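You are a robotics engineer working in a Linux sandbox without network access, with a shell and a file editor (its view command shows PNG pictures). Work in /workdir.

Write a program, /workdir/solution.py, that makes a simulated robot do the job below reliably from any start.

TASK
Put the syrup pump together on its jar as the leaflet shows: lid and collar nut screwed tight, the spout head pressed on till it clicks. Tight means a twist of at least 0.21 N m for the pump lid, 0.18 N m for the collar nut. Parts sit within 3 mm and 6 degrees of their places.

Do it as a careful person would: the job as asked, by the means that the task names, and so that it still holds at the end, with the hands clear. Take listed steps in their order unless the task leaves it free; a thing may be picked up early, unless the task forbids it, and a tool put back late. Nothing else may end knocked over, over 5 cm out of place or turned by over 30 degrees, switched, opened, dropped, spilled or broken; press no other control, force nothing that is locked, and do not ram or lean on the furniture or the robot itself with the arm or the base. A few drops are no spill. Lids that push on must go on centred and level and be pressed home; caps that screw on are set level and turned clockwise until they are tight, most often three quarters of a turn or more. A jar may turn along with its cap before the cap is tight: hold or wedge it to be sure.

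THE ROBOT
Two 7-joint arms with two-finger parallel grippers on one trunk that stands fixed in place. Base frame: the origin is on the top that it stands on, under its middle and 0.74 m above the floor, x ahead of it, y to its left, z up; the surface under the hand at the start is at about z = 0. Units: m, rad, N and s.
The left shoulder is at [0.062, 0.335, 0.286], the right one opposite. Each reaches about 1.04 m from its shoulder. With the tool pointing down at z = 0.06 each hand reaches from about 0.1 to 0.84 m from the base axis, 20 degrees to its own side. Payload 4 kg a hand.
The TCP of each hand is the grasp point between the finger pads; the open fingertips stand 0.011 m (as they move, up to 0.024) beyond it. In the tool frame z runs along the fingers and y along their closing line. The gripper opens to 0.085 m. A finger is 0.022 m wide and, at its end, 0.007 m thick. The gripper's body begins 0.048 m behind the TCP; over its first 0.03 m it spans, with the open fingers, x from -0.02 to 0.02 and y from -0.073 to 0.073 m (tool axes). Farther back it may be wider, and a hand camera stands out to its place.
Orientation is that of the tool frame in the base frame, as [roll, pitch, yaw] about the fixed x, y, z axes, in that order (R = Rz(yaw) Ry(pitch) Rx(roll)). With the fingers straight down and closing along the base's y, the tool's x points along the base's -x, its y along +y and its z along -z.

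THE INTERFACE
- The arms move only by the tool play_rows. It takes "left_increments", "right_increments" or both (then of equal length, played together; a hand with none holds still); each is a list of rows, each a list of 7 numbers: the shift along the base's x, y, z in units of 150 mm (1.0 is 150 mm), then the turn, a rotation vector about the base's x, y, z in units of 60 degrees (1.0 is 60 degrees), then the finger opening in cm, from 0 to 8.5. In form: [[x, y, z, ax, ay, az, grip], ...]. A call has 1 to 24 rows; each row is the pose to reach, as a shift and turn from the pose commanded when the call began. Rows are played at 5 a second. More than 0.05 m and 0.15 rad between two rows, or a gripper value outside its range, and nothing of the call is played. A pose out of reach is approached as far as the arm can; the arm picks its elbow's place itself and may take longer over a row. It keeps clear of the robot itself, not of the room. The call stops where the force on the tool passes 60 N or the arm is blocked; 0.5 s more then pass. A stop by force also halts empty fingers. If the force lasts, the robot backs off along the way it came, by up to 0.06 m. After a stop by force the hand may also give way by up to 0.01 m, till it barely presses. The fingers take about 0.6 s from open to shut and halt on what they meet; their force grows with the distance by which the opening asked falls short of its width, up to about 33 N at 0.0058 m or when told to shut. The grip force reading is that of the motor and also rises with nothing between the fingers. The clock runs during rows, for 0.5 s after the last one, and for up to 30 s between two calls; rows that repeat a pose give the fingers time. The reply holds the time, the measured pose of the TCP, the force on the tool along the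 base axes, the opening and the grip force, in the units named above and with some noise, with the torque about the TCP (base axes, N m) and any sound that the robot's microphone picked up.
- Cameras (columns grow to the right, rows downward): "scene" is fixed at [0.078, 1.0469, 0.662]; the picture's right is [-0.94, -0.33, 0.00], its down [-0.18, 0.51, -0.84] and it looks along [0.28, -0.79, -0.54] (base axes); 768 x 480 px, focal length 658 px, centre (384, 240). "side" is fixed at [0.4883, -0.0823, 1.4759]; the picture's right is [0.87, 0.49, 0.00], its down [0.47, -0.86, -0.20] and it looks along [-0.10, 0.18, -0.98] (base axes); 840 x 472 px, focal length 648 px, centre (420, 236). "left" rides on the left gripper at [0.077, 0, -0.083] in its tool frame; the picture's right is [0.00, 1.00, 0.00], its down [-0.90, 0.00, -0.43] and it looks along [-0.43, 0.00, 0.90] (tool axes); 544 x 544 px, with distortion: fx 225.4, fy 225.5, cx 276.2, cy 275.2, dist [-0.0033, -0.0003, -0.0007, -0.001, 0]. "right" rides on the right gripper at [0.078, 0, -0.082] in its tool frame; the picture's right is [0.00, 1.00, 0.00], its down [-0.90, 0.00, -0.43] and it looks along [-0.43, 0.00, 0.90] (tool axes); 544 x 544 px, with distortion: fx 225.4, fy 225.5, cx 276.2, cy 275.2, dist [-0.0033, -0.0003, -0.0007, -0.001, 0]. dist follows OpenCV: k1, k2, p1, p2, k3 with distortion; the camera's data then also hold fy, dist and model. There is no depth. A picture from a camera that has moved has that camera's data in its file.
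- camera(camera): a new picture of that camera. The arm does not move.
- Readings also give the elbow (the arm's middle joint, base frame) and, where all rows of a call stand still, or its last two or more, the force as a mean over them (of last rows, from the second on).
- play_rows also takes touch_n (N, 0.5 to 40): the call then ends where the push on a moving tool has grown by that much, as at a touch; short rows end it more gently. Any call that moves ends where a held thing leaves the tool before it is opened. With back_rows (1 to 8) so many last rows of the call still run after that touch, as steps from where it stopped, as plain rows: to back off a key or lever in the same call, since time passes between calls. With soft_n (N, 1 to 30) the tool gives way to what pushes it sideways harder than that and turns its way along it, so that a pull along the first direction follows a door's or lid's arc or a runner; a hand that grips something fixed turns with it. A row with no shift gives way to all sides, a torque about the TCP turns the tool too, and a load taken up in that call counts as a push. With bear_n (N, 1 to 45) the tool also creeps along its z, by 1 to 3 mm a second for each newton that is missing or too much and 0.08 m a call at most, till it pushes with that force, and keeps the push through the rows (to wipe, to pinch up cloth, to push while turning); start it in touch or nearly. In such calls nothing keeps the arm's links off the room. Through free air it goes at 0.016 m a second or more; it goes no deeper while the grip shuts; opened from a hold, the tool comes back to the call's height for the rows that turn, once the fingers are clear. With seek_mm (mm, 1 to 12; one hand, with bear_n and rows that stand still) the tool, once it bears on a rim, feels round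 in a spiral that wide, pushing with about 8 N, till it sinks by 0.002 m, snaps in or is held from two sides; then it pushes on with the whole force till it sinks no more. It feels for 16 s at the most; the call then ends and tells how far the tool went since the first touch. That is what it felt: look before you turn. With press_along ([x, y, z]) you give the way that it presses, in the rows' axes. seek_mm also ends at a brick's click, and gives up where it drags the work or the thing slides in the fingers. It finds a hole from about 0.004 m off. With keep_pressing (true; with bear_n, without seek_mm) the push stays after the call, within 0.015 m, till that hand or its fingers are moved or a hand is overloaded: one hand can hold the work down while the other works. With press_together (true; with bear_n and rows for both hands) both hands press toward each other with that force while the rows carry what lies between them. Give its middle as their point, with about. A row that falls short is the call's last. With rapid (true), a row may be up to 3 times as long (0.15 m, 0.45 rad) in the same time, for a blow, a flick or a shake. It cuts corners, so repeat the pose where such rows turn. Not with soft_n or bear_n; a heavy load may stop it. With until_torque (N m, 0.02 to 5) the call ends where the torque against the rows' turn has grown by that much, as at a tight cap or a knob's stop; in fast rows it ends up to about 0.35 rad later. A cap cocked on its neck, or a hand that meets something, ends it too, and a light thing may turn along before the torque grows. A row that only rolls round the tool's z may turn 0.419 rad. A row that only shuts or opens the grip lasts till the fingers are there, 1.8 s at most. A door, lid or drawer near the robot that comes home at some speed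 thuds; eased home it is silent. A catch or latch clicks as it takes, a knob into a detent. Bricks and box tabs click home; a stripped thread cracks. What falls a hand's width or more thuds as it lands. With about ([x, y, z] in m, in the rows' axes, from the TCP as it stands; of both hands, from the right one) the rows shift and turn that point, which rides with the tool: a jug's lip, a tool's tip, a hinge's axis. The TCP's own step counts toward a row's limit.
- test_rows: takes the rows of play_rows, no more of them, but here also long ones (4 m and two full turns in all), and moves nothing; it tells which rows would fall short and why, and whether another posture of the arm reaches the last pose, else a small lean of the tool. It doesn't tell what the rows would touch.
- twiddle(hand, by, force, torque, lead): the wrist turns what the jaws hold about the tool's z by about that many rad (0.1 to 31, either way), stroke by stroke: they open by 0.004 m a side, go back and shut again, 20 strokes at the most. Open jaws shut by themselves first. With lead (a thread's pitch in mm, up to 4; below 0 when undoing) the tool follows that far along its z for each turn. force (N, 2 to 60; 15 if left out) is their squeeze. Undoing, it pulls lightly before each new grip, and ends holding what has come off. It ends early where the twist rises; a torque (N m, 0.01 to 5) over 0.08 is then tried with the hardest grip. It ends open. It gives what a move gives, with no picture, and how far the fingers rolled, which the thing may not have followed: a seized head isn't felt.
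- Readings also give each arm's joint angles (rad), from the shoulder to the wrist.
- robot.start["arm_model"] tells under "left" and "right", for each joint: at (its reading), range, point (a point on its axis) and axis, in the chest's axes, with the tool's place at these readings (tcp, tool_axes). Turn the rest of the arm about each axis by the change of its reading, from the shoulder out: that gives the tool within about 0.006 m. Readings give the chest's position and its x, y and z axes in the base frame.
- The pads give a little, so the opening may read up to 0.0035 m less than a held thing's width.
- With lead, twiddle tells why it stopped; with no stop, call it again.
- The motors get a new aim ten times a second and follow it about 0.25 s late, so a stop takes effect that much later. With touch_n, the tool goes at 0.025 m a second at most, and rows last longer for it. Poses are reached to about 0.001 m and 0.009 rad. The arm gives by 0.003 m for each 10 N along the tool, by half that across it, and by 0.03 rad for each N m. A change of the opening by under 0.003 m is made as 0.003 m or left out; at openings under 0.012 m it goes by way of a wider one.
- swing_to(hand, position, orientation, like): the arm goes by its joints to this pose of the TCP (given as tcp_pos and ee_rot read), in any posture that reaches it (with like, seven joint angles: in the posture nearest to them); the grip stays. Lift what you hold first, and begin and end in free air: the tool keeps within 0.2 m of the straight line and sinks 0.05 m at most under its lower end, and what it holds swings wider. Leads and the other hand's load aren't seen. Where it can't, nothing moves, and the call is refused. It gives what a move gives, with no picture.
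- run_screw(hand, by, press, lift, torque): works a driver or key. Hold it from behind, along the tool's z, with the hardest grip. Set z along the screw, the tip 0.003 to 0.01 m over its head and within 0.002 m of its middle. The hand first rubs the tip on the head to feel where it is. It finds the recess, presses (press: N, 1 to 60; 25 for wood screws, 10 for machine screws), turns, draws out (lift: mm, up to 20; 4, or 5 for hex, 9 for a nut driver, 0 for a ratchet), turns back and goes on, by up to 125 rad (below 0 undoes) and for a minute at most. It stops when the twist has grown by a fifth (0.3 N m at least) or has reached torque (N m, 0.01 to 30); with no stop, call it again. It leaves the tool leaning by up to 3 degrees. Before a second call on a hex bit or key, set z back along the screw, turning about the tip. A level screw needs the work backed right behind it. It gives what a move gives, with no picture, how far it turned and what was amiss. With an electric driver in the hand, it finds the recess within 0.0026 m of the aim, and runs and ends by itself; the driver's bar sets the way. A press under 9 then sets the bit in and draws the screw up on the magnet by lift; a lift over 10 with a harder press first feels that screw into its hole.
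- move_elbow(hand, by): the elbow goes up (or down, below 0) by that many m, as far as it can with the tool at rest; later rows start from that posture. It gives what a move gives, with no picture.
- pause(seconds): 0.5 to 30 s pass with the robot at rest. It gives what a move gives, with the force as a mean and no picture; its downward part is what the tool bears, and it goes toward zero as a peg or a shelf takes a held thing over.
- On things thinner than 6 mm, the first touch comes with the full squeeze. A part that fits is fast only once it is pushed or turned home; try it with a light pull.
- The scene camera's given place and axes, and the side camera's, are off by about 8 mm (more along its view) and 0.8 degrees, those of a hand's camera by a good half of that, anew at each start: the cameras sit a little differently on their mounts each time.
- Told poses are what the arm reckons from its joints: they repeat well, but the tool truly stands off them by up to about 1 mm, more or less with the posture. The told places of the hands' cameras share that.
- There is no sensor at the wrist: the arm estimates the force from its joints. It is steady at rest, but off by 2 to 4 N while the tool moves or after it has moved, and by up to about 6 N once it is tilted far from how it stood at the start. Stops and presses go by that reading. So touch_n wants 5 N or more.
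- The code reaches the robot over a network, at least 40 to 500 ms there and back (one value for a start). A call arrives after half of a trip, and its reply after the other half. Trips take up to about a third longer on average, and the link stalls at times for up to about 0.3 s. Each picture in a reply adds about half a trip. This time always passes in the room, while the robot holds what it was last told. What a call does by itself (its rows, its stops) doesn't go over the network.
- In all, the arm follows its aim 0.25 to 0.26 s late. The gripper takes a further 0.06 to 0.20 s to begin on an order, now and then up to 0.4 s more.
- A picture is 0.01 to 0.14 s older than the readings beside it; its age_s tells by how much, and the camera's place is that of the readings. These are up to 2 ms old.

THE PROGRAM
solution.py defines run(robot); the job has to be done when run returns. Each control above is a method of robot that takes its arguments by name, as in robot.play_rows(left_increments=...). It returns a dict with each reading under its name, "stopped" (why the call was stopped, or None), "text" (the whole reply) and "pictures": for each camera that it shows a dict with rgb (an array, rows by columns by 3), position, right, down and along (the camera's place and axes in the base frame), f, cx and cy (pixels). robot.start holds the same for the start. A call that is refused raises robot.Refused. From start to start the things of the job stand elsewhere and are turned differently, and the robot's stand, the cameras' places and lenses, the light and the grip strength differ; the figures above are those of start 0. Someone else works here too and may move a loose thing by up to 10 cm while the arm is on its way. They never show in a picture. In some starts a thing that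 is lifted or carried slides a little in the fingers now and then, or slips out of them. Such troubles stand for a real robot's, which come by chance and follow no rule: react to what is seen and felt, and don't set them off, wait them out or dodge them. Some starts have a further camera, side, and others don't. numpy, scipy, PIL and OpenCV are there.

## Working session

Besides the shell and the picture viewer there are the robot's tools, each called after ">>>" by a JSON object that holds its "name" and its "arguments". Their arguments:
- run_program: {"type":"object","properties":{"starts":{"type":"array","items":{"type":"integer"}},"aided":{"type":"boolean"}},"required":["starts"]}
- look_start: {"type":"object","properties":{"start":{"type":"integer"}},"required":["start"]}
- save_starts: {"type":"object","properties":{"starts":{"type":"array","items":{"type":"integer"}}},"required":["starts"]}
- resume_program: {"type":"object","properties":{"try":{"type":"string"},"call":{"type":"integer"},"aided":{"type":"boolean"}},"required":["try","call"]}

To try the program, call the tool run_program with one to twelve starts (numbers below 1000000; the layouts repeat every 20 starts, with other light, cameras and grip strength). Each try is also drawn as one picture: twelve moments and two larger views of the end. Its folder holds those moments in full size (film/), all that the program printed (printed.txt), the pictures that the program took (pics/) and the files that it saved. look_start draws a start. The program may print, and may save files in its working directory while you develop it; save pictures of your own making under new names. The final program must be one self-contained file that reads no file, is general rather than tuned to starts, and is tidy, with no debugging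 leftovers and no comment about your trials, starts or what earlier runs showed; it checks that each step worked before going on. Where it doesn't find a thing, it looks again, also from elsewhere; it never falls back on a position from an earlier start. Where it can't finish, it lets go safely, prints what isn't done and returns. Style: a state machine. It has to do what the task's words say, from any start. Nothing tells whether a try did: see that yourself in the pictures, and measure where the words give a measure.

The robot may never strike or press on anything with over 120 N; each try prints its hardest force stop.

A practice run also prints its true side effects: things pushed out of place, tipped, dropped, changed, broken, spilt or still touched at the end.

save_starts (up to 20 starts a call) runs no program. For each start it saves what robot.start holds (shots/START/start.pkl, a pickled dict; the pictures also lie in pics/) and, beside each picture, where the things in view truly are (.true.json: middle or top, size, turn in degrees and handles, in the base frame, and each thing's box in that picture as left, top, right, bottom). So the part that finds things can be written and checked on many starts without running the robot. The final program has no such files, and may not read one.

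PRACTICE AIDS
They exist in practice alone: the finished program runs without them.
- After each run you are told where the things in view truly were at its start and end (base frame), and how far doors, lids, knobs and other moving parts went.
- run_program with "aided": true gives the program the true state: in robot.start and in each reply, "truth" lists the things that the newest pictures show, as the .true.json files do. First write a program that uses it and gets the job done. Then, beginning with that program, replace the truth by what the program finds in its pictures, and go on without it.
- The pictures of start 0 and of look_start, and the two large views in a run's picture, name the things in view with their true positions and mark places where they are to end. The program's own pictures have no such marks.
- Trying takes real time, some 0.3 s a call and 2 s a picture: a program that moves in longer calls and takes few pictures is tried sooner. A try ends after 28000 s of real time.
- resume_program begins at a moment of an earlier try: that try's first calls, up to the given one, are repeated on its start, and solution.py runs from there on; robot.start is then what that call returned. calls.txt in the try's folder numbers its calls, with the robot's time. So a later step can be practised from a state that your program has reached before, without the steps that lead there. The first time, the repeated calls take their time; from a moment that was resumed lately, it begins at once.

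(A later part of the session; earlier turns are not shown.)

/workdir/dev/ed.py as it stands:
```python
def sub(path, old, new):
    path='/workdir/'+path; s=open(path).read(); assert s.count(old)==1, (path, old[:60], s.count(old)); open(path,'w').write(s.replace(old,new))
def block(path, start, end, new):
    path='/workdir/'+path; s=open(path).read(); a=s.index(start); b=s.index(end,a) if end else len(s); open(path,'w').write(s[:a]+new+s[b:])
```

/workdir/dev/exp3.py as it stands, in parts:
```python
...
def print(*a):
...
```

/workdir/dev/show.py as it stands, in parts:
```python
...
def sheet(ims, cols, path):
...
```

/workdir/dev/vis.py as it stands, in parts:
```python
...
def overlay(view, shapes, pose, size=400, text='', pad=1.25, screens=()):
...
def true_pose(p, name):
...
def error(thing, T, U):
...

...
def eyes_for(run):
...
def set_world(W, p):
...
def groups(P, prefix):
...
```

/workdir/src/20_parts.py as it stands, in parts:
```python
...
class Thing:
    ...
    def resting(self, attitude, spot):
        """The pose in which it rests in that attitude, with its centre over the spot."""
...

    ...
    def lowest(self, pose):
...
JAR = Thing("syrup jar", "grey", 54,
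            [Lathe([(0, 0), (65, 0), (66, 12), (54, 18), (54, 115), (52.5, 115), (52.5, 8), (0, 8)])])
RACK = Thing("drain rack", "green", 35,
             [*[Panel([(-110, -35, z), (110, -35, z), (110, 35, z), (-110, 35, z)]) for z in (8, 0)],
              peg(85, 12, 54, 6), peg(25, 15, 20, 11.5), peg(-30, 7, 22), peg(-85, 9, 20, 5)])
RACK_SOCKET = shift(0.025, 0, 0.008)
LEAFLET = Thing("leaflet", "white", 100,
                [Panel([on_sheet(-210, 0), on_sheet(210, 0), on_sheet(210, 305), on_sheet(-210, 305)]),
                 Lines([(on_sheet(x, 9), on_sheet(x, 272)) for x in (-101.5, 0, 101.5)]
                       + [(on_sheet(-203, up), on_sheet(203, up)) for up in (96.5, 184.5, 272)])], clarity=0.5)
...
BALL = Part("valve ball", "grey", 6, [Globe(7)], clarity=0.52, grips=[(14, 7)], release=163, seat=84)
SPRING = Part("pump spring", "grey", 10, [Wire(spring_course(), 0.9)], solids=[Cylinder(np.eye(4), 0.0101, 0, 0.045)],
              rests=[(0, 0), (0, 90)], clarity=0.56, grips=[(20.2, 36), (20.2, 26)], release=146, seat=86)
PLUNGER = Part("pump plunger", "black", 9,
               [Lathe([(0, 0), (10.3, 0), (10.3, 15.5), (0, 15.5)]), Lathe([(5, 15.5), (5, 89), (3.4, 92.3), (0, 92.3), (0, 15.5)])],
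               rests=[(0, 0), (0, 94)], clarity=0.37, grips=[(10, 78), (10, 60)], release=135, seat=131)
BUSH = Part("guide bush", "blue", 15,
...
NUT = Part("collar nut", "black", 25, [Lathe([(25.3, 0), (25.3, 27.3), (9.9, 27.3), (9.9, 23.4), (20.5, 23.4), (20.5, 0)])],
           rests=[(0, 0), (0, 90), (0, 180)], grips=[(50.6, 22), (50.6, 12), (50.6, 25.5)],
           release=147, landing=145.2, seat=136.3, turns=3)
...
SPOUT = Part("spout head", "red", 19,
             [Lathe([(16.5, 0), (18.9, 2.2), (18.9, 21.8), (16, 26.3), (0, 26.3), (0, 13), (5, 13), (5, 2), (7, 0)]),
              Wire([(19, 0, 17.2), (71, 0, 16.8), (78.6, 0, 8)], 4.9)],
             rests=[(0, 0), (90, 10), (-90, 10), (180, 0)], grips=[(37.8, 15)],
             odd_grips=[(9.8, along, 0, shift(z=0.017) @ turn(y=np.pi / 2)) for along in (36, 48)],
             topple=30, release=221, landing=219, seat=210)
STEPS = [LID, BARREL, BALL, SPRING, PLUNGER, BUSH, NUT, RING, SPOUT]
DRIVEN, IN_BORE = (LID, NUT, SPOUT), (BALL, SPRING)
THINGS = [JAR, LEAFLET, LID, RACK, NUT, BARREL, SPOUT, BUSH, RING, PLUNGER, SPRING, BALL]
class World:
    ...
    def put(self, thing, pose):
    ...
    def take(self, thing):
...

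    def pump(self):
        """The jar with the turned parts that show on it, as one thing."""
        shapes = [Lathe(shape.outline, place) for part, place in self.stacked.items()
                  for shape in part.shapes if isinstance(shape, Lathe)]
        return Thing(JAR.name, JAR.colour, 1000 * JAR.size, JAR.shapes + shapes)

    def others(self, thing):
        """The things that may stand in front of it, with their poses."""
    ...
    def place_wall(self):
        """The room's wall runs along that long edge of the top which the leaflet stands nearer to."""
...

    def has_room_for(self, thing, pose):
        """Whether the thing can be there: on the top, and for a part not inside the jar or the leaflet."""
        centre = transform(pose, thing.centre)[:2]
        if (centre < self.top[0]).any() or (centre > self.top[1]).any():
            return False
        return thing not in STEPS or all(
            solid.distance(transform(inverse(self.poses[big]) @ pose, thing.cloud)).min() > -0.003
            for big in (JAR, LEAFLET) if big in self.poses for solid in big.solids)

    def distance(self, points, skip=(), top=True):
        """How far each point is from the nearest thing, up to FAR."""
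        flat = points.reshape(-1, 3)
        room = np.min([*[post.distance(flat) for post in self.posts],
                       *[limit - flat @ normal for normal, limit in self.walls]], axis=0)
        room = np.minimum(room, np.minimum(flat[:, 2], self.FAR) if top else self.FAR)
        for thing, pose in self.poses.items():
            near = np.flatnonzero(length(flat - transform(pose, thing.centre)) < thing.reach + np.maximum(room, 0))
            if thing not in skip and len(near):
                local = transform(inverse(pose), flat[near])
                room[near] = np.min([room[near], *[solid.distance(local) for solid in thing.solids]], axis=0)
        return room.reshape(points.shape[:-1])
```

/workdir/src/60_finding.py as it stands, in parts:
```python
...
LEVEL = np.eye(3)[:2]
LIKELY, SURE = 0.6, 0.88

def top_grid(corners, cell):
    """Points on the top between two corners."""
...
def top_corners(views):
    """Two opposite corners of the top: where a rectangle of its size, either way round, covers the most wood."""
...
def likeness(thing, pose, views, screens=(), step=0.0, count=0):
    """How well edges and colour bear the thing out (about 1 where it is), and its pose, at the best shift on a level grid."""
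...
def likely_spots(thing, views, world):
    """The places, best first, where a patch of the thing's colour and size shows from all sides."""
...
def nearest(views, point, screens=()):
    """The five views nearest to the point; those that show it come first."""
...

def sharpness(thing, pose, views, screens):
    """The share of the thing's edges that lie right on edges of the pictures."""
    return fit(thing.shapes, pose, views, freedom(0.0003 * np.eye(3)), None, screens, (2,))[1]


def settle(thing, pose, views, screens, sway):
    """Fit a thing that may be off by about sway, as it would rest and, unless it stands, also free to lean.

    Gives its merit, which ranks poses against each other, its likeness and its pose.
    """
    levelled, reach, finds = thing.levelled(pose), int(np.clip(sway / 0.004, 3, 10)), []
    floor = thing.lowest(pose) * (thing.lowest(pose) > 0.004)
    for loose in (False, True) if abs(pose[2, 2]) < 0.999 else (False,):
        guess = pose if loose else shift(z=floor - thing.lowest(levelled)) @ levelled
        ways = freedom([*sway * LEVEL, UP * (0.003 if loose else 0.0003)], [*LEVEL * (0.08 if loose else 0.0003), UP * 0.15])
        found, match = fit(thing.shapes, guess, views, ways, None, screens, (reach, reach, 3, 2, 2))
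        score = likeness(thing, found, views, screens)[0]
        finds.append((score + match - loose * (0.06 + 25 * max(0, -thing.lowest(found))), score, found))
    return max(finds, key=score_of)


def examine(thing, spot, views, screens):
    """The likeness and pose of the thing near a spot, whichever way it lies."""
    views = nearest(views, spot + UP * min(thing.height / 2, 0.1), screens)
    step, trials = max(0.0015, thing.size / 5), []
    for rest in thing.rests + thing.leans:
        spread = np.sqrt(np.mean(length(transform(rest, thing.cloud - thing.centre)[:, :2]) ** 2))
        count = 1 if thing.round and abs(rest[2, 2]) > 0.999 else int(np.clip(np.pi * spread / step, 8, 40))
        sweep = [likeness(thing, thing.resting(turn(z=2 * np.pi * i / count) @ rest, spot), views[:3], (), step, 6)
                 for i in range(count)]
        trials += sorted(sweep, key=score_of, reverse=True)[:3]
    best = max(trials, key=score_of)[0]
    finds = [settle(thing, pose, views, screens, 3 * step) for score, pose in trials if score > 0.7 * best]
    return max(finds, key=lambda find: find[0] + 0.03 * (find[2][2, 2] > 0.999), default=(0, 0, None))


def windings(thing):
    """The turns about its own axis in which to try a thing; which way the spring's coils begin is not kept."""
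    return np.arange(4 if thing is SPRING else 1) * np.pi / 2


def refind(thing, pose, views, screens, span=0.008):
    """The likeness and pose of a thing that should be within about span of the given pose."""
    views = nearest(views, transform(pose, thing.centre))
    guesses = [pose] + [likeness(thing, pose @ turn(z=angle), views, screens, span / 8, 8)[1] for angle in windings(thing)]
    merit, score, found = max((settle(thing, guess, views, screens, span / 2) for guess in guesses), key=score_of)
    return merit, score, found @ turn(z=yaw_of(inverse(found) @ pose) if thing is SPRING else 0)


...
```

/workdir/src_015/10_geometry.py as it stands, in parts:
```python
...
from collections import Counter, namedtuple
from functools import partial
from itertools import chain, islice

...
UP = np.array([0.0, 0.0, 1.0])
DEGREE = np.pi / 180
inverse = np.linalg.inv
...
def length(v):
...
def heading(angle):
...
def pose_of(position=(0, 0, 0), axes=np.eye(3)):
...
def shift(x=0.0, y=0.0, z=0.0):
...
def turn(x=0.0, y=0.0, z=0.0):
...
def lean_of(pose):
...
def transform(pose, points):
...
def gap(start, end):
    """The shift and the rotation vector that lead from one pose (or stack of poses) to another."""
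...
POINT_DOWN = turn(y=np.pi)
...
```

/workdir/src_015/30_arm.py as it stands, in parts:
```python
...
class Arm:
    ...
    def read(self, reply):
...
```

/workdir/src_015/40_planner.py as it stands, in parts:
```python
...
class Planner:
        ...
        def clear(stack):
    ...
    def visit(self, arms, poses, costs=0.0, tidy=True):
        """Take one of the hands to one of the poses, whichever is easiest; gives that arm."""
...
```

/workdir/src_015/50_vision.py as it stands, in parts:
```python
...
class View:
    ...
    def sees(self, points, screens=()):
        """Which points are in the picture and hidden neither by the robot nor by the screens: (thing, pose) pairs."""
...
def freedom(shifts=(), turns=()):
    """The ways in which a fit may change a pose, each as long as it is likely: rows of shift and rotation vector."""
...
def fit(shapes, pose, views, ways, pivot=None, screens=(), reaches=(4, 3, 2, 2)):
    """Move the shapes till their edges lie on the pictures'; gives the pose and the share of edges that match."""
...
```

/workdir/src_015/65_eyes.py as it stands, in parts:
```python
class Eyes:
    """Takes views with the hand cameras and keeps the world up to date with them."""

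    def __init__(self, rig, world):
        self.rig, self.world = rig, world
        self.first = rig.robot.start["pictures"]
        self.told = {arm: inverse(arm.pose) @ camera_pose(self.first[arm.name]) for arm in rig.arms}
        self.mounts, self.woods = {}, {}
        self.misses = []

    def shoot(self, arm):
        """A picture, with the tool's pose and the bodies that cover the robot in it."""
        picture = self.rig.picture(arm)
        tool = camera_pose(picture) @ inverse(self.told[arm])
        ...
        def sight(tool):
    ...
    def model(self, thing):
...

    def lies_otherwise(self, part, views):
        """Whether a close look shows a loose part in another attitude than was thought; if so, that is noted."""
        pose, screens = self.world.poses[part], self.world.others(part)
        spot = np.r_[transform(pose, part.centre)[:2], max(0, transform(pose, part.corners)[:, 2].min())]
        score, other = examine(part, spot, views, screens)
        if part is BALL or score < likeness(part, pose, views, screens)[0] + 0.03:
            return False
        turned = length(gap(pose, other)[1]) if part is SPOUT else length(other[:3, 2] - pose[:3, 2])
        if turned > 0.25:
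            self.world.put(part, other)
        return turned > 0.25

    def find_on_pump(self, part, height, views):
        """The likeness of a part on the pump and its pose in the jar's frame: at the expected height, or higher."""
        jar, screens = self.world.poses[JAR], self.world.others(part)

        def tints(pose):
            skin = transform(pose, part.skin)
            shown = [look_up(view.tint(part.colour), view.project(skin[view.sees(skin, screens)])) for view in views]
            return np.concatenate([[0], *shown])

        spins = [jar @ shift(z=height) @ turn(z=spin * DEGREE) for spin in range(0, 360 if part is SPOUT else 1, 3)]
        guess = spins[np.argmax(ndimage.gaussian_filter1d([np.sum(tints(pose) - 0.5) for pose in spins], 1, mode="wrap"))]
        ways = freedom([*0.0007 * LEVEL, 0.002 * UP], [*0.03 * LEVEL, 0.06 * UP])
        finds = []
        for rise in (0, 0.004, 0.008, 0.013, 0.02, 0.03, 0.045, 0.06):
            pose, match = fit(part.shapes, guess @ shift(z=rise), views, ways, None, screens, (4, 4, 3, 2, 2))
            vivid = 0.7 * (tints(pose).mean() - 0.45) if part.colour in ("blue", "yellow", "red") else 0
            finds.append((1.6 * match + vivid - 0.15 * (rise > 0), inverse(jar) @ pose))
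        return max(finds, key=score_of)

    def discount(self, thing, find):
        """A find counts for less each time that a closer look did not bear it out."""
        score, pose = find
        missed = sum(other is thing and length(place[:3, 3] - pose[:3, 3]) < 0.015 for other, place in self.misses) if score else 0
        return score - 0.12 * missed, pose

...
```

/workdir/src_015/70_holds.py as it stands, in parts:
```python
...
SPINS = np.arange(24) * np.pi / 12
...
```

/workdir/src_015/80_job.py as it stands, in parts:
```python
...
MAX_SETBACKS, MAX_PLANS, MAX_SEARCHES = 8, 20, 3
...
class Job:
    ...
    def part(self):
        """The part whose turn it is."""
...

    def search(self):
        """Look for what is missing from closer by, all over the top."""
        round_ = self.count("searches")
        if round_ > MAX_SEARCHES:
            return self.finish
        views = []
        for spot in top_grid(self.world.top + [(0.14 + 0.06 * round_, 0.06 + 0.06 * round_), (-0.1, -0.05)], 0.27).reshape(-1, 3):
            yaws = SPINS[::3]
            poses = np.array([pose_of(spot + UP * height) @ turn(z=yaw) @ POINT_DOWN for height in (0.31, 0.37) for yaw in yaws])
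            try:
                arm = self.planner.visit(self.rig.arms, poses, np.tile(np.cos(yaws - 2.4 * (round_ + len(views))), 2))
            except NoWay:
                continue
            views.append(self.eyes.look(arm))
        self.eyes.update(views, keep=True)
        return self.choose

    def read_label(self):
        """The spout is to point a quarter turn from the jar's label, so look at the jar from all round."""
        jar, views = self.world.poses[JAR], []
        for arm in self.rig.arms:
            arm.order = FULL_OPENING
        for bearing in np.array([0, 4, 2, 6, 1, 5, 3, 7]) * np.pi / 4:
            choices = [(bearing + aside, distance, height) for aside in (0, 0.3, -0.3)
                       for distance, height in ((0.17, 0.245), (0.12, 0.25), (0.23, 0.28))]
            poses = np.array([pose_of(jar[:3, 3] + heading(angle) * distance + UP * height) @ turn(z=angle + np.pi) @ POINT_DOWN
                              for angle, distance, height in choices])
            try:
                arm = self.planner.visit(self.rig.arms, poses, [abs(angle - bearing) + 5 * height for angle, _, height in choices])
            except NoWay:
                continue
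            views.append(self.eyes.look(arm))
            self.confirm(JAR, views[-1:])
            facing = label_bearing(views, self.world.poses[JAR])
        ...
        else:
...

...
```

View /workdir/view/s.png

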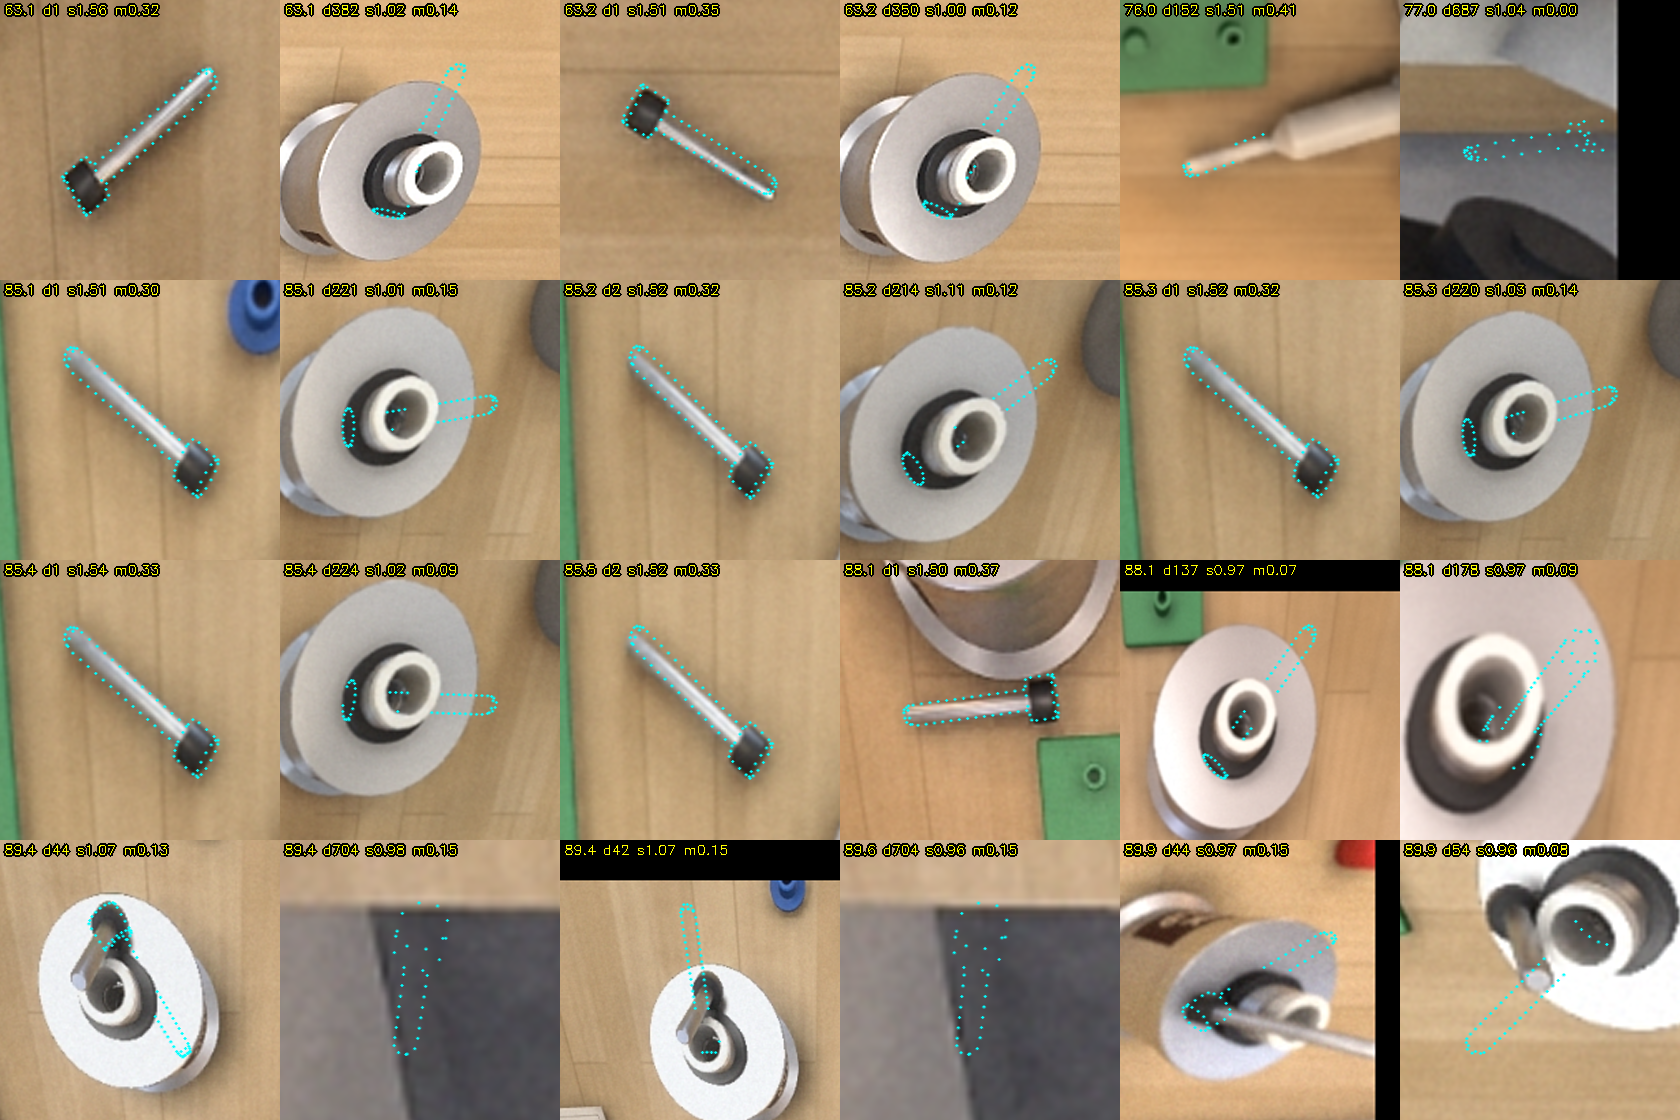

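```bash
cd /workdir && cat > /tmp/e.py <<'E'
exec(open('/workdir/dev/ed.py').read())
F='src/60_finding.py'
block(F,"def sharpness(","def windings(",'''def settle(thing, pose, views, screens, sway):
    """Fit a thing that may be off by about sway: as it would rest and, unless it stands flat, also free to lean.

    Gives the score, which is about 1 where the thing is, and the pose.
    """
    levelled, reach, finds = thing.levelled(pose), int(np.clip(sway / 0.004, 3, 10)), []
    floor = thing.lowest(pose) * (thing.lowest(pose) > 0.004)
    for loose in (False, True) if abs(pose[2, 2]) < 0.999 else (False,):
        guess = pose if loose else shift(z=floor - thing.lowest(levelled)) @ levelled
        ways = freedom([*sway * LEVEL, UP * (0.003 if loose else 0.0003)], [*LEVEL * (0.08 if loose else 0.0003), UP * 0.15])
        found, match = fit(thing.shapes, guess, views, ways, None, screens, (reach, reach, 3, 2, 2))
        doubt = loose * (0.04 + 18 * max(0, -thing.lowest(found)))
        finds.append((0.7 * (likeness(thing, found, views, screens)[0] + match) - doubt, found))
    return max(finds, key=score_of)


def examine(thing, spot, views, screens):
    """The scores and poses of the ways in which the thing may lie near a spot, where most of it is in sight."""
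    views = nearest(views, spot + UP * min(thing.height / 2, 0.1), screens)
    step, trials = max(0.0015, thing.size / 5), []
    for rest in thing.rests + thing.leans:
        spread = np.sqrt(np.mean(length(transform(rest, thing.cloud - thing.centre)[:, :2]) ** 2))
        count = 1 if thing.round and abs(rest[2, 2]) > 0.999 else int(np.clip(np.pi * spread / step, 8, 40))
        attitudes = [turn(z=2 * np.pi * i / count) @ rest for i in range(count)]
        sweep = [likeness(thing, thing.resting(attitude, spot), views[:3], (), step, 6) for attitude in attitudes]
        trials += sorted(sweep, key=score_of, reverse=True)[:3]
    best = max(trials, key=score_of)[0]
    finds = [settle(thing, pose, views, screens, 3 * step) for score, pose in trials if score > 0.7 * best]
    return [(score, pose) for score, pose in finds
            if max(view.sees(transform(pose, thing.cloud), screens).mean() for view in views) > 0.45 * (thing in STEPS)]


''')
sub(F,"""    merit, score, found = max((settle(thing, guess, views, screens, span / 2) for guess in guesses), key=score_of)
    return merit, score, found @""","""    score, found = max((settle(thing, guess, views, screens, span / 2) for guess in guesses), key=score_of)
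    return score, found @""")
sub(F,'"""The likeness and pose of a thing that should be within','"""The score and pose of a thing that should be within')
sub(F,"LIKELY, SURE = 0.6, 0.88","HUNCH, LIKELY, SURE = 0.4, 0.6, 0.88")
E_='src/65_eyes.py'
sub(E_,'''    """Takes views with the hand cameras and keeps the world up to date with them."""
''','''    """Takes views with the hand cameras and keeps the world up to date with them.

    misses are finds that were not borne out, and hunches the spots where something missing may have shown.
    """
''')
sub(E_,"        self.misses = []\n","        self.misses, self.hunches = [], []\n")
block(E_,"    def lies_otherwise(","    def find_on_pump(",'''    def lies_otherwise(self, part, views):
        """Whether a close look shows a loose part in another attitude than was thought; if so, that is noted."""
        pose = self.world.poses[part]
        spot = np.r_[transform(pose, part.centre)[:2], max(0, part.lowest(pose))]
        finds = [self.discount(part, find) for find in examine(part, spot, views, self.world.others(part))]
        score, other = max(finds, key=score_of, default=(0, pose))
        turned = length(gap(pose, other)[1]) if part is SPOUT else lean_of(inverse(pose) @ other)
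        alike = part is BALL or turned < 0.25 or part is SPRING and turned > np.pi - 0.25
        if alike or score < self.discount(part, self.refind(part, views))[0] + 0.03:
            return False
        self.world.put(part, other)
        return True

''')
sub(E_,'"""The likeness of a part on the pump and','"""The score of a part on the pump and')
block(E_,"    def discount(",None,'''    def discount(self, thing, find, unusual=0.0):
        """A find counts for less each time that it was not borne out, and by unusual if the thing is overturned."""
        score, pose = find
        missed = sum(other is thing and length(place[:3, 3] - pose[:3, 3]) < 0.015 and place[:3, 2] @ pose[:3, 2] > 0.5
                     for other, place in self.misses)
        return score - 0.12 * missed - unusual * (abs(pose - thing.rests[0])[2, 2] > 0.25), pose

    def finds(self, thing, views):
        """Lists of scores and poses, one for each place where the thing may be; the likeliest places come first."""
        world, screens = self.world, self.world.others(thing)
        if thing in world.poses:
            yield [self.refind(thing, views)]
        if thing is PLUNGER and RACK in world.poses:
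            score, pose = refind(thing, world.poses[RACK] @ RACK_SOCKET, views, screens, 0.002)
            yield [(1.3 * score, pose)]
        if JAR in world.poses and thing is world.next_part() and thing not in IN_BORE:
            jar = world.poses[JAR]
            score, place = self.find_on_pump(thing, thing.landing, nearest(views, jar[:3, 3] + UP * thing.landing))
            yield [(score, jar @ place)]
        spots = list(islice(likely_spots(thing, views, world), 5))
        if thing is LEAFLET:
            spots[1:1] = [spot + 0.12 * heading(angle) for spot in spots[:1] for angle in np.arange(4) * np.pi / 2]
        for spot in spots:
            finds = examine(self.model(thing), spot, views, screens)
            if thing is LEAFLET:
                best = sorted(finds, key=score_of)[-1:]
                finds = [refind(thing, pose, views, screens, 0.09) for score, pose in best if score > LIKELY / 2]
            yield [(score, pose) for score, pose in finds if world.has_room_for(thing, pose)]

    def update(self, views, keep=False):
        """Search for what is not known; unless told to keep it, see that the rest is still in its place."""
        world, self.hunches = self.world, []
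        if world.top is None:
            world.top = top_corners(views)
        for thing in THINGS:
            if thing in world.stacked or keep and thing in world.poses:
                continue
            best = []
            for finds in filter(None, self.finds(thing, views)):
                best.append(max((self.discount(thing, find, 0.06) for find in finds), key=score_of))
                if best[-1][0] > SURE and thing is not LEAFLET:
                    break
            best.sort(key=score_of, reverse=True)
            if best and best[0][0] > LIKELY:
                world.put(thing, best[0][1])
            elif thing not in (RACK, LEAFLET):
                world.take(thing)
                self.hunches += [transform(pose, thing.centre) for score, pose in best[:3] if score > HUNCH]
        if LEAFLET in world.poses:
            world.place_wall()
''')
P='src/20_parts.py'
block(P,"    def has_room_for(","    def distance(",'''    def has_room_for(self, thing, pose):
        """Whether the thing can be there: on the top, and for a part not inside anything else."""
        centre = transform(pose, thing.centre)[:2]
        if (centre < self.top[0]).any() or (centre > self.top[1]).any():
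            return False
        room = self.distance(transform(pose, thing.cloud), [thing], top=False)
        return thing not in STEPS or np.mean(room < -0.003) < 0.08

''')
sub(P,"    def pump(self):",'''    def next_part(self):
        """The first part that is not on the jar, or None."""
        return next((part for part in STEPS if part not in self.stacked), None)

    def pump(self):''')
sub(P,"rests=[(0, 0), (0, 94)],","rests=[(0, 0), (0, 94)], leans=(30, 65),")
sub(P,"rests=[(0, 0), (0, 90)], clarity=0.56","rests=[(0, 0), (0, 90)], leans=(55,), clarity=0.56")
sub(P,"rests=[(0, 0), (0, 90), (0, 180)], grips=[(50.6","rests=[(0, 0), (0, 90), (0, 180)], leans=(25,), grips=[(50.6")
J='src/80_job.py'
block(J,"    def search(self):","    def read_label(",'''    def search(self):
        """Look for what is missing from closer by: where something like it showed, and then all over the top."""
        round_ = self.count("searches")
        if round_ > MAX_SEARCHES:
            return self.finish
        inset = np.array([(0.14 + 0.06 * round_, 0.06 + 0.06 * round_), (-0.1, -0.05)])
        grid, yaws = top_grid(self.world.top + inset, 0.27).reshape(-1, 3), SPINS[::3]
        for spots, heights in ((self.eyes.hunches, (0.12, 0.2, 0.28)), (grid, (0.31, 0.37))):
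            views = []
            for spot in spots:
                poses = np.array([pose_of(spot + UP * height) @ turn(z=yaw) @ POINT_DOWN for height in heights for yaw in yaws])
                costs = np.add.outer(15 * np.array(heights), np.cos(yaws - 2.4 * (round_ + len(views)))).ravel()
                with suppress(NoWay):
                    views.append(self.eyes.look(self.planner.visit(self.rig.arms, poses, costs)))
            if views:
                self.eyes.update(views, keep=True)
            if all(thing in self.world.poses for thing in THINGS):
                break
        return self.choose

''')
sub('src/10_geometry.py',"from functools import partial\n","from contextlib import suppress\nfrom functools import partial\n")
E
python3 /tmp/e.py
cat > dev/t_survey2.py <<'E'
exec(open('/workdir/dev/vis.py').read())
runs = sorted(os.path.basename(d) for a in sys.argv[2:] for d in glob.glob(f'/workdir/runs/{a}*'))
for run in runs[int(sys.argv[1])::2]:
    P,eyes,look=eyes_for(run); d0=eyes.finds; seen={}
    def finds(th,V):
        for L in d0(th,V): seen.setdefault(th,[]).append(max([eyes.discount(th,f,0.06)[0] for f in L],default=0)); yield L
    eyes.finds=finds
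    for gi,S in enumerate(groups(P,'survey')[:6]):
        V=[look(p) for p in S]; TT={}; seen.clear()
        for p in S: TT.update(p['T'])
        W=eyes.world
        if gi: set_world(W,S[0])
        t0=time.time(); eyes.update(V); out=[]
        for th in THINGS:
            if th in W.stacked: continue
            sc=max(seen.get(th,[0])); nm=th.name.split()[-1][:4]
            if th not in W.poses:
                out.append(f'{nm} {sc:.2f} MISSING'+('(unseen)' if th.name not in TT else f"(hunch {min([1000*length(h-TT[th.name]['centre']) for h in eyes.hunches],default=-1):.0f})")); continue
            T=W.poses[th]; e=np.zeros(4)
            if th.name in TT:
                U=true_pose(dict(T=TT),th.name); e=error(th,T,U)
                if TT[th.name]['tilt'] and th is not BALL: e[:3]=1000*(transform(T,UP*th.height/2)-transform(U,UP*th.height/2)); e[3]=min(abs(lean_of(T)/DEGREE-TT[th.name]['tilt']),abs(180-lean_of(T)/DEGREE-TT[th.name]['tilt']))
            if th is RACK or th is JAR or th is BALL: e[3]=0
            if length(e[:3])>4+8*(th is LEAFLET) or e[3]>7: out.append(f"{nm} {sc:.2f} BAD{e.round()} lean {lean_of(T)/DEGREE:.0f}")
            elif sc<0.8: out.append(f'{nm} {sc:.2f}')
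        print(run[4:],gi,round(time.time()-t0),' '.join(out),flush=True)
E
export OMP_NUM_THREADS=1; (python3 dev/t_survey2.py 0 013 014 015 > /tmp/r0.txt 2>&1 &) ; timeout 570 python3 dev/t_survey2.py 1 013 014 015 > /tmp/r1.txt 2>&1; cat /tmp/r0.txt /tmp/r1.txt
```

```text
start61 0 24 lid 0.45 MISSING(hunch 336) nut 0.27 MISSING(hunch 219) head 0.00 MISSING(hunch 409)
start61 1 6 
start61 2 6 
start61 3 5 
start63 0 28 lid 0.33 MISSING(hunch -1) nut 0.67 BAD[-8. -0.  9. 90.] lean 90 head 0.00 MISSING(hunch -1)
start63 1 8 
start63 2 8 
start63 3 7 
start63 4 5 
start63 5 6 
start65 0 17 
start65 1 6 
start65 2 6 
start65 3 6 
start67 0 14 
start67 1 6 
start67 2 6 
start67 3 5 
start69 0 12 
start69 1 6 
start69 2 5 
start69 3 6 
start71 0 22 
start71 1 15 
start73 0 23 jar 0.79 lid 0.30 MISSING(hunch -1) barr 0.95 BAD[-1.  1.  6.  2.] lean 89 head 0.00 MISSING(hunch -1) spri 1.00 BAD[ 1. -4. -1.  0.] lean 0 ball 0.70
start73 1 7 jar 0.69 head 0.99 BAD[ 0.  5. -0.  2.] lean 0
start73 2 10 jar 0.67 head 0.72 BAD[-3. 11.  0.  0.] lean 180
start73 3 10 jar 0.67 head 0.74 BAD[-2. 11.  0.  0.] lean 180
start73 4 10 jar 0.69 head 0.73 BAD[-2. 11.  0.  0.] lean 180
start73 5 10 jar 0.67 head 0.75 BAD[-2. 11.  0.  0.] lean 180
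start75 0 14 
start77 0 13 
start77 1 8 
start79 0 17 barr 0.93 BAD[-0. -1.  4.  1.] lean 89
start81 0 27 lid 0.43 MISSING(hunch 337) nut 0.00 MISSING(hunch 220) head 0.00 MISSING(hunch 410)
start81 1 10 
start83 0 29 lid 0.47 MISSING(hunch 812) nut 0.67 BAD[-8.  4.  9. 90.] lean 90 head 0.00 MISSING(hunch 944)
start84 0 15 ball 0.77
start84 1 12 ball 0.73
start84 2 8 
start86 0 14 ball 0.92 BAD[ 1. -4.  0.  0.] lean 0
start86 1 8 ball 0.90 BAD[ 1. -4.  0.  0.] lean 0
start86 2 9 
start88 0 18 spri 0.79
start88 1 9 
start88 2 8 
start88 3 6 
start88 4 7 
start90 0 17 
start62 0 27 lid 0.29 MISSING(hunch -1) nut 0.67 BAD[-8.  3.  9. 90.] lean 90 head 0.00 MISSING(hunch -1)
start62 1 11 
start62 2 7 
start62 3 7 
start64 0 14 
start64 1 6 
start64 2 7 
start64 3 6 
start66 0 15 
start66 1 14 
start66 2 6 
start66 3 7 
start68 0 19 spri 0.74
start68 1 8 
start68 2 6 
start68 3 6 
start68 4 6 
start70 0 13 
start70 1 7 
start70 2 6 
start72 0 18 lid 0.40 MISSING(hunch 405) bush 0.00 MISSING(hunch 376)
start72 1 8 
start72 2 9 
start72 3 6 
start72 4 5 
start72 5 5 
start74 0 13 
start74 1 9 
start74 2 6 
start76 0 18 
start76 1 14 ball 0.79
start76 2 13 
start76 3 8 
start78 0 18 
start78 1 7 
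start80 0 16 
start80 1 22 lid 0.77 BAD[-734.  456.   -2.   22.] lean 38 barr 1.19 BAD[ 1. -2. -7.  0.] lean 87
start82 0 25 lid 0.37 MISSING(hunch -1) nut 0.67 BAD[-12.   4.   9.  90.] lean 90 head 0.00 MISSING(hunch -1)
start82 1 7 
start91 0 14 
start91 1 10 
start85 0 14 
start85 1 9 
start85 2 7 
start85 3 6 
start85 4 7 
start85 5 7 
start87 0 17 
start87 1 7 
start87 2 11 nut 0.98 BAD[ 2. -1. -5.  0.] lean 26 head 0.80
start87 3 8 
start89 0 14 
```

```bash
cd /workdir && pkill -f t_survey2; cat > /tmp/e.py <<'E'
exec(open('/workdir/dev/ed.py').read())
P='src/20_parts.py'
sub(P,'''        room = self.distance(transform(pose, thing.cloud), [thing], top=False)
        return thing not in STEPS or np.mean(room < -0.003) < 0.08
''','''        inside = [solid.distance(transform(inverse(place) @ pose, thing.cloud)) < -0.003
                  for other, place in self.others(thing) for solid in other.solids]
        return thing not in STEPS or np.mean(np.any(inside, axis=0)) < 0.08
''')
E
python3 /tmp/e.py
cat > dev/t_why.py <<'E'
exec(open('/workdir/dev/vis.py').read())
ims=[]
for spec in sys.argv[1:]:
    run,name,gi=spec.split(':'); th=[t for t in THINGS if name in t.name][0]
    P,eyes,look=eyes_for(run); W=eyes.world; S=groups(P,'survey')[int(gi)]; V=[look(p) for p in S]; TT={}
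    for p in P[S[0]['i']:][::-1]: TT.update(p['T'])
    set_world(W,P[min(S[-1]['i']+1,len(P)-1)]); U=true_pose(dict(T=TT),th.name); C=transform(U,th.centre); scr=W.others(th); M=eyes.model(th)
    sh=lambda T: fit(M.shapes,T,nearest(V,transform(T,th.centre)),freedom(0.0003*np.eye(3)),None,scr,(2,))[1]
    s,T=refind(M,U,V,scr); print(spec,'true',C,TT[th.name]['tilt'],f'{s:.2f} m{sh(T):.2f}')
    ims+=[overlay(v,M.shapes,T,300,'truth',pad=1.8,screens=scr) for v in nearest(V,C)[:2]]
    for spot in islice(likely_spots(th,V,W),4):
        s,T=max(examine(M,spot,V,scr),key=score_of,default=(0,None)); print('   ',spot,f'{s:.2f}',*(() if not s else (f'm{sh(T):.2f} lean {lean_of(T)/DEGREE:.0f}',error(th,T,U).round(),W.has_room_for(th,T))))
        ims.append(overlay(nearest(V,spot,scr)[0],M.shapes,T if s else pose_of(spot),300,f'{s:.2f}',pad=1.8,screens=scr))
    while len(ims)%6: ims.append(ims[-1]*0)
sheet(ims,6,'/workdir/view/s.png')
E
export OMP_NUM_THREADS=1; python3 dev/t_why.py 014_start73:jar:2 014_start80:lid:1 015_start89:lid:1 015_start89:plunger:4 015_start90:spring:2
```

```text
014_start73:jar:2 true [0.53 0.03 0.05] 0 0.67 m0.30
    [0.54 0.03 0.  ] 0.67 m0.29 lean 0 [ 3.  2. -0.  0.] True
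    [ 0.52 -0.31  0.  ] 0.33 m0.08 lean 0 [  53. -317.   -1.    0.] True
    [ 0.27 -0.44  0.  ] 0.23 m0.03 lean 0 [-249. -545.   -1.    0.] False
    [0.23 0.38 0.  ] 0.26 m0.04 lean 0 [-282.  419.   -1.    0.] False
014_start80:lid:1 true [0.75 0.3  0.06] 60 0.50 m0.30
    [0.75 0.32 0.  ] 0.97 m0.71 lean 61 [ 4.  7.  0. 60.] False
    [0.63 0.27 0.  ] 0.53 m0.21 lean 143 [-181.   40.  -24.   91.] True
    [0.75 0.44 0.  ] 0.50 m0.13 lean 143 [ 62.  64. -24. 139.] False
    [0.09 0.79 0.  ] 0.77 m0.54 lean 38 [-736.  457.   -4.   30.] True
015_start89:lid:1 true [0.39 0.2  0.02] 6 1.18 m0.70
    [0.39 0.2  0.  ] 1.21 m0.71 lean 7 [-2. -1.  0. 13.] True
    [0.67 0.13 0.  ] 0.33 m0.20 lean 84 [210. -13.  38.  84.] True
    [0.08 0.69 0.  ] 0.65 m0.40 lean 43 [-268.  465.   34.   49.] True
    [0.66 0.68 0.  ] 0.55 m0.47 lean 139 [298. 552.  14. 137.] False
015_start89:plunger:4 true [0.4  0.07 0.13] 30 0.68 m0.07
    [0.38 0.05 0.12] 1.34 m0.54 lean 30 [-20. -21.   4.  46.] True
    [0.37 0.1  0.12] 0.69 m0.17 lean 29 [-35.  19.  -1.  26.] False
    [0.47 0.69 0.  ] 0.80 m0.17 lean 94 [  76.  638. -118.  104.] True
    [0.39 0.08 0.12] 0.86 m0.21 lean 28 [-14.  10.   2.  26.] False
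015_start90:spring:2 true [ 0.46 -0.18  0.01] 90 0.51 m0.20
    [ 0.46 -0.18  0.  ] 0.53 m0.20 lean 0 [ 0. -4. 12. 90.] True
    [0.39 0.21 0.12] 0.48 m0.10 lean 90 [-78. 381. 118. 135.] True
    [0.33 0.19 0.12] 0.47 m0.11 lean 90 [-138.  382.  118.   62.] True
    [0.35 0.26 0.12] 0.52 m0.10 lean 90 [-103.  438.  118.  171.] True
```

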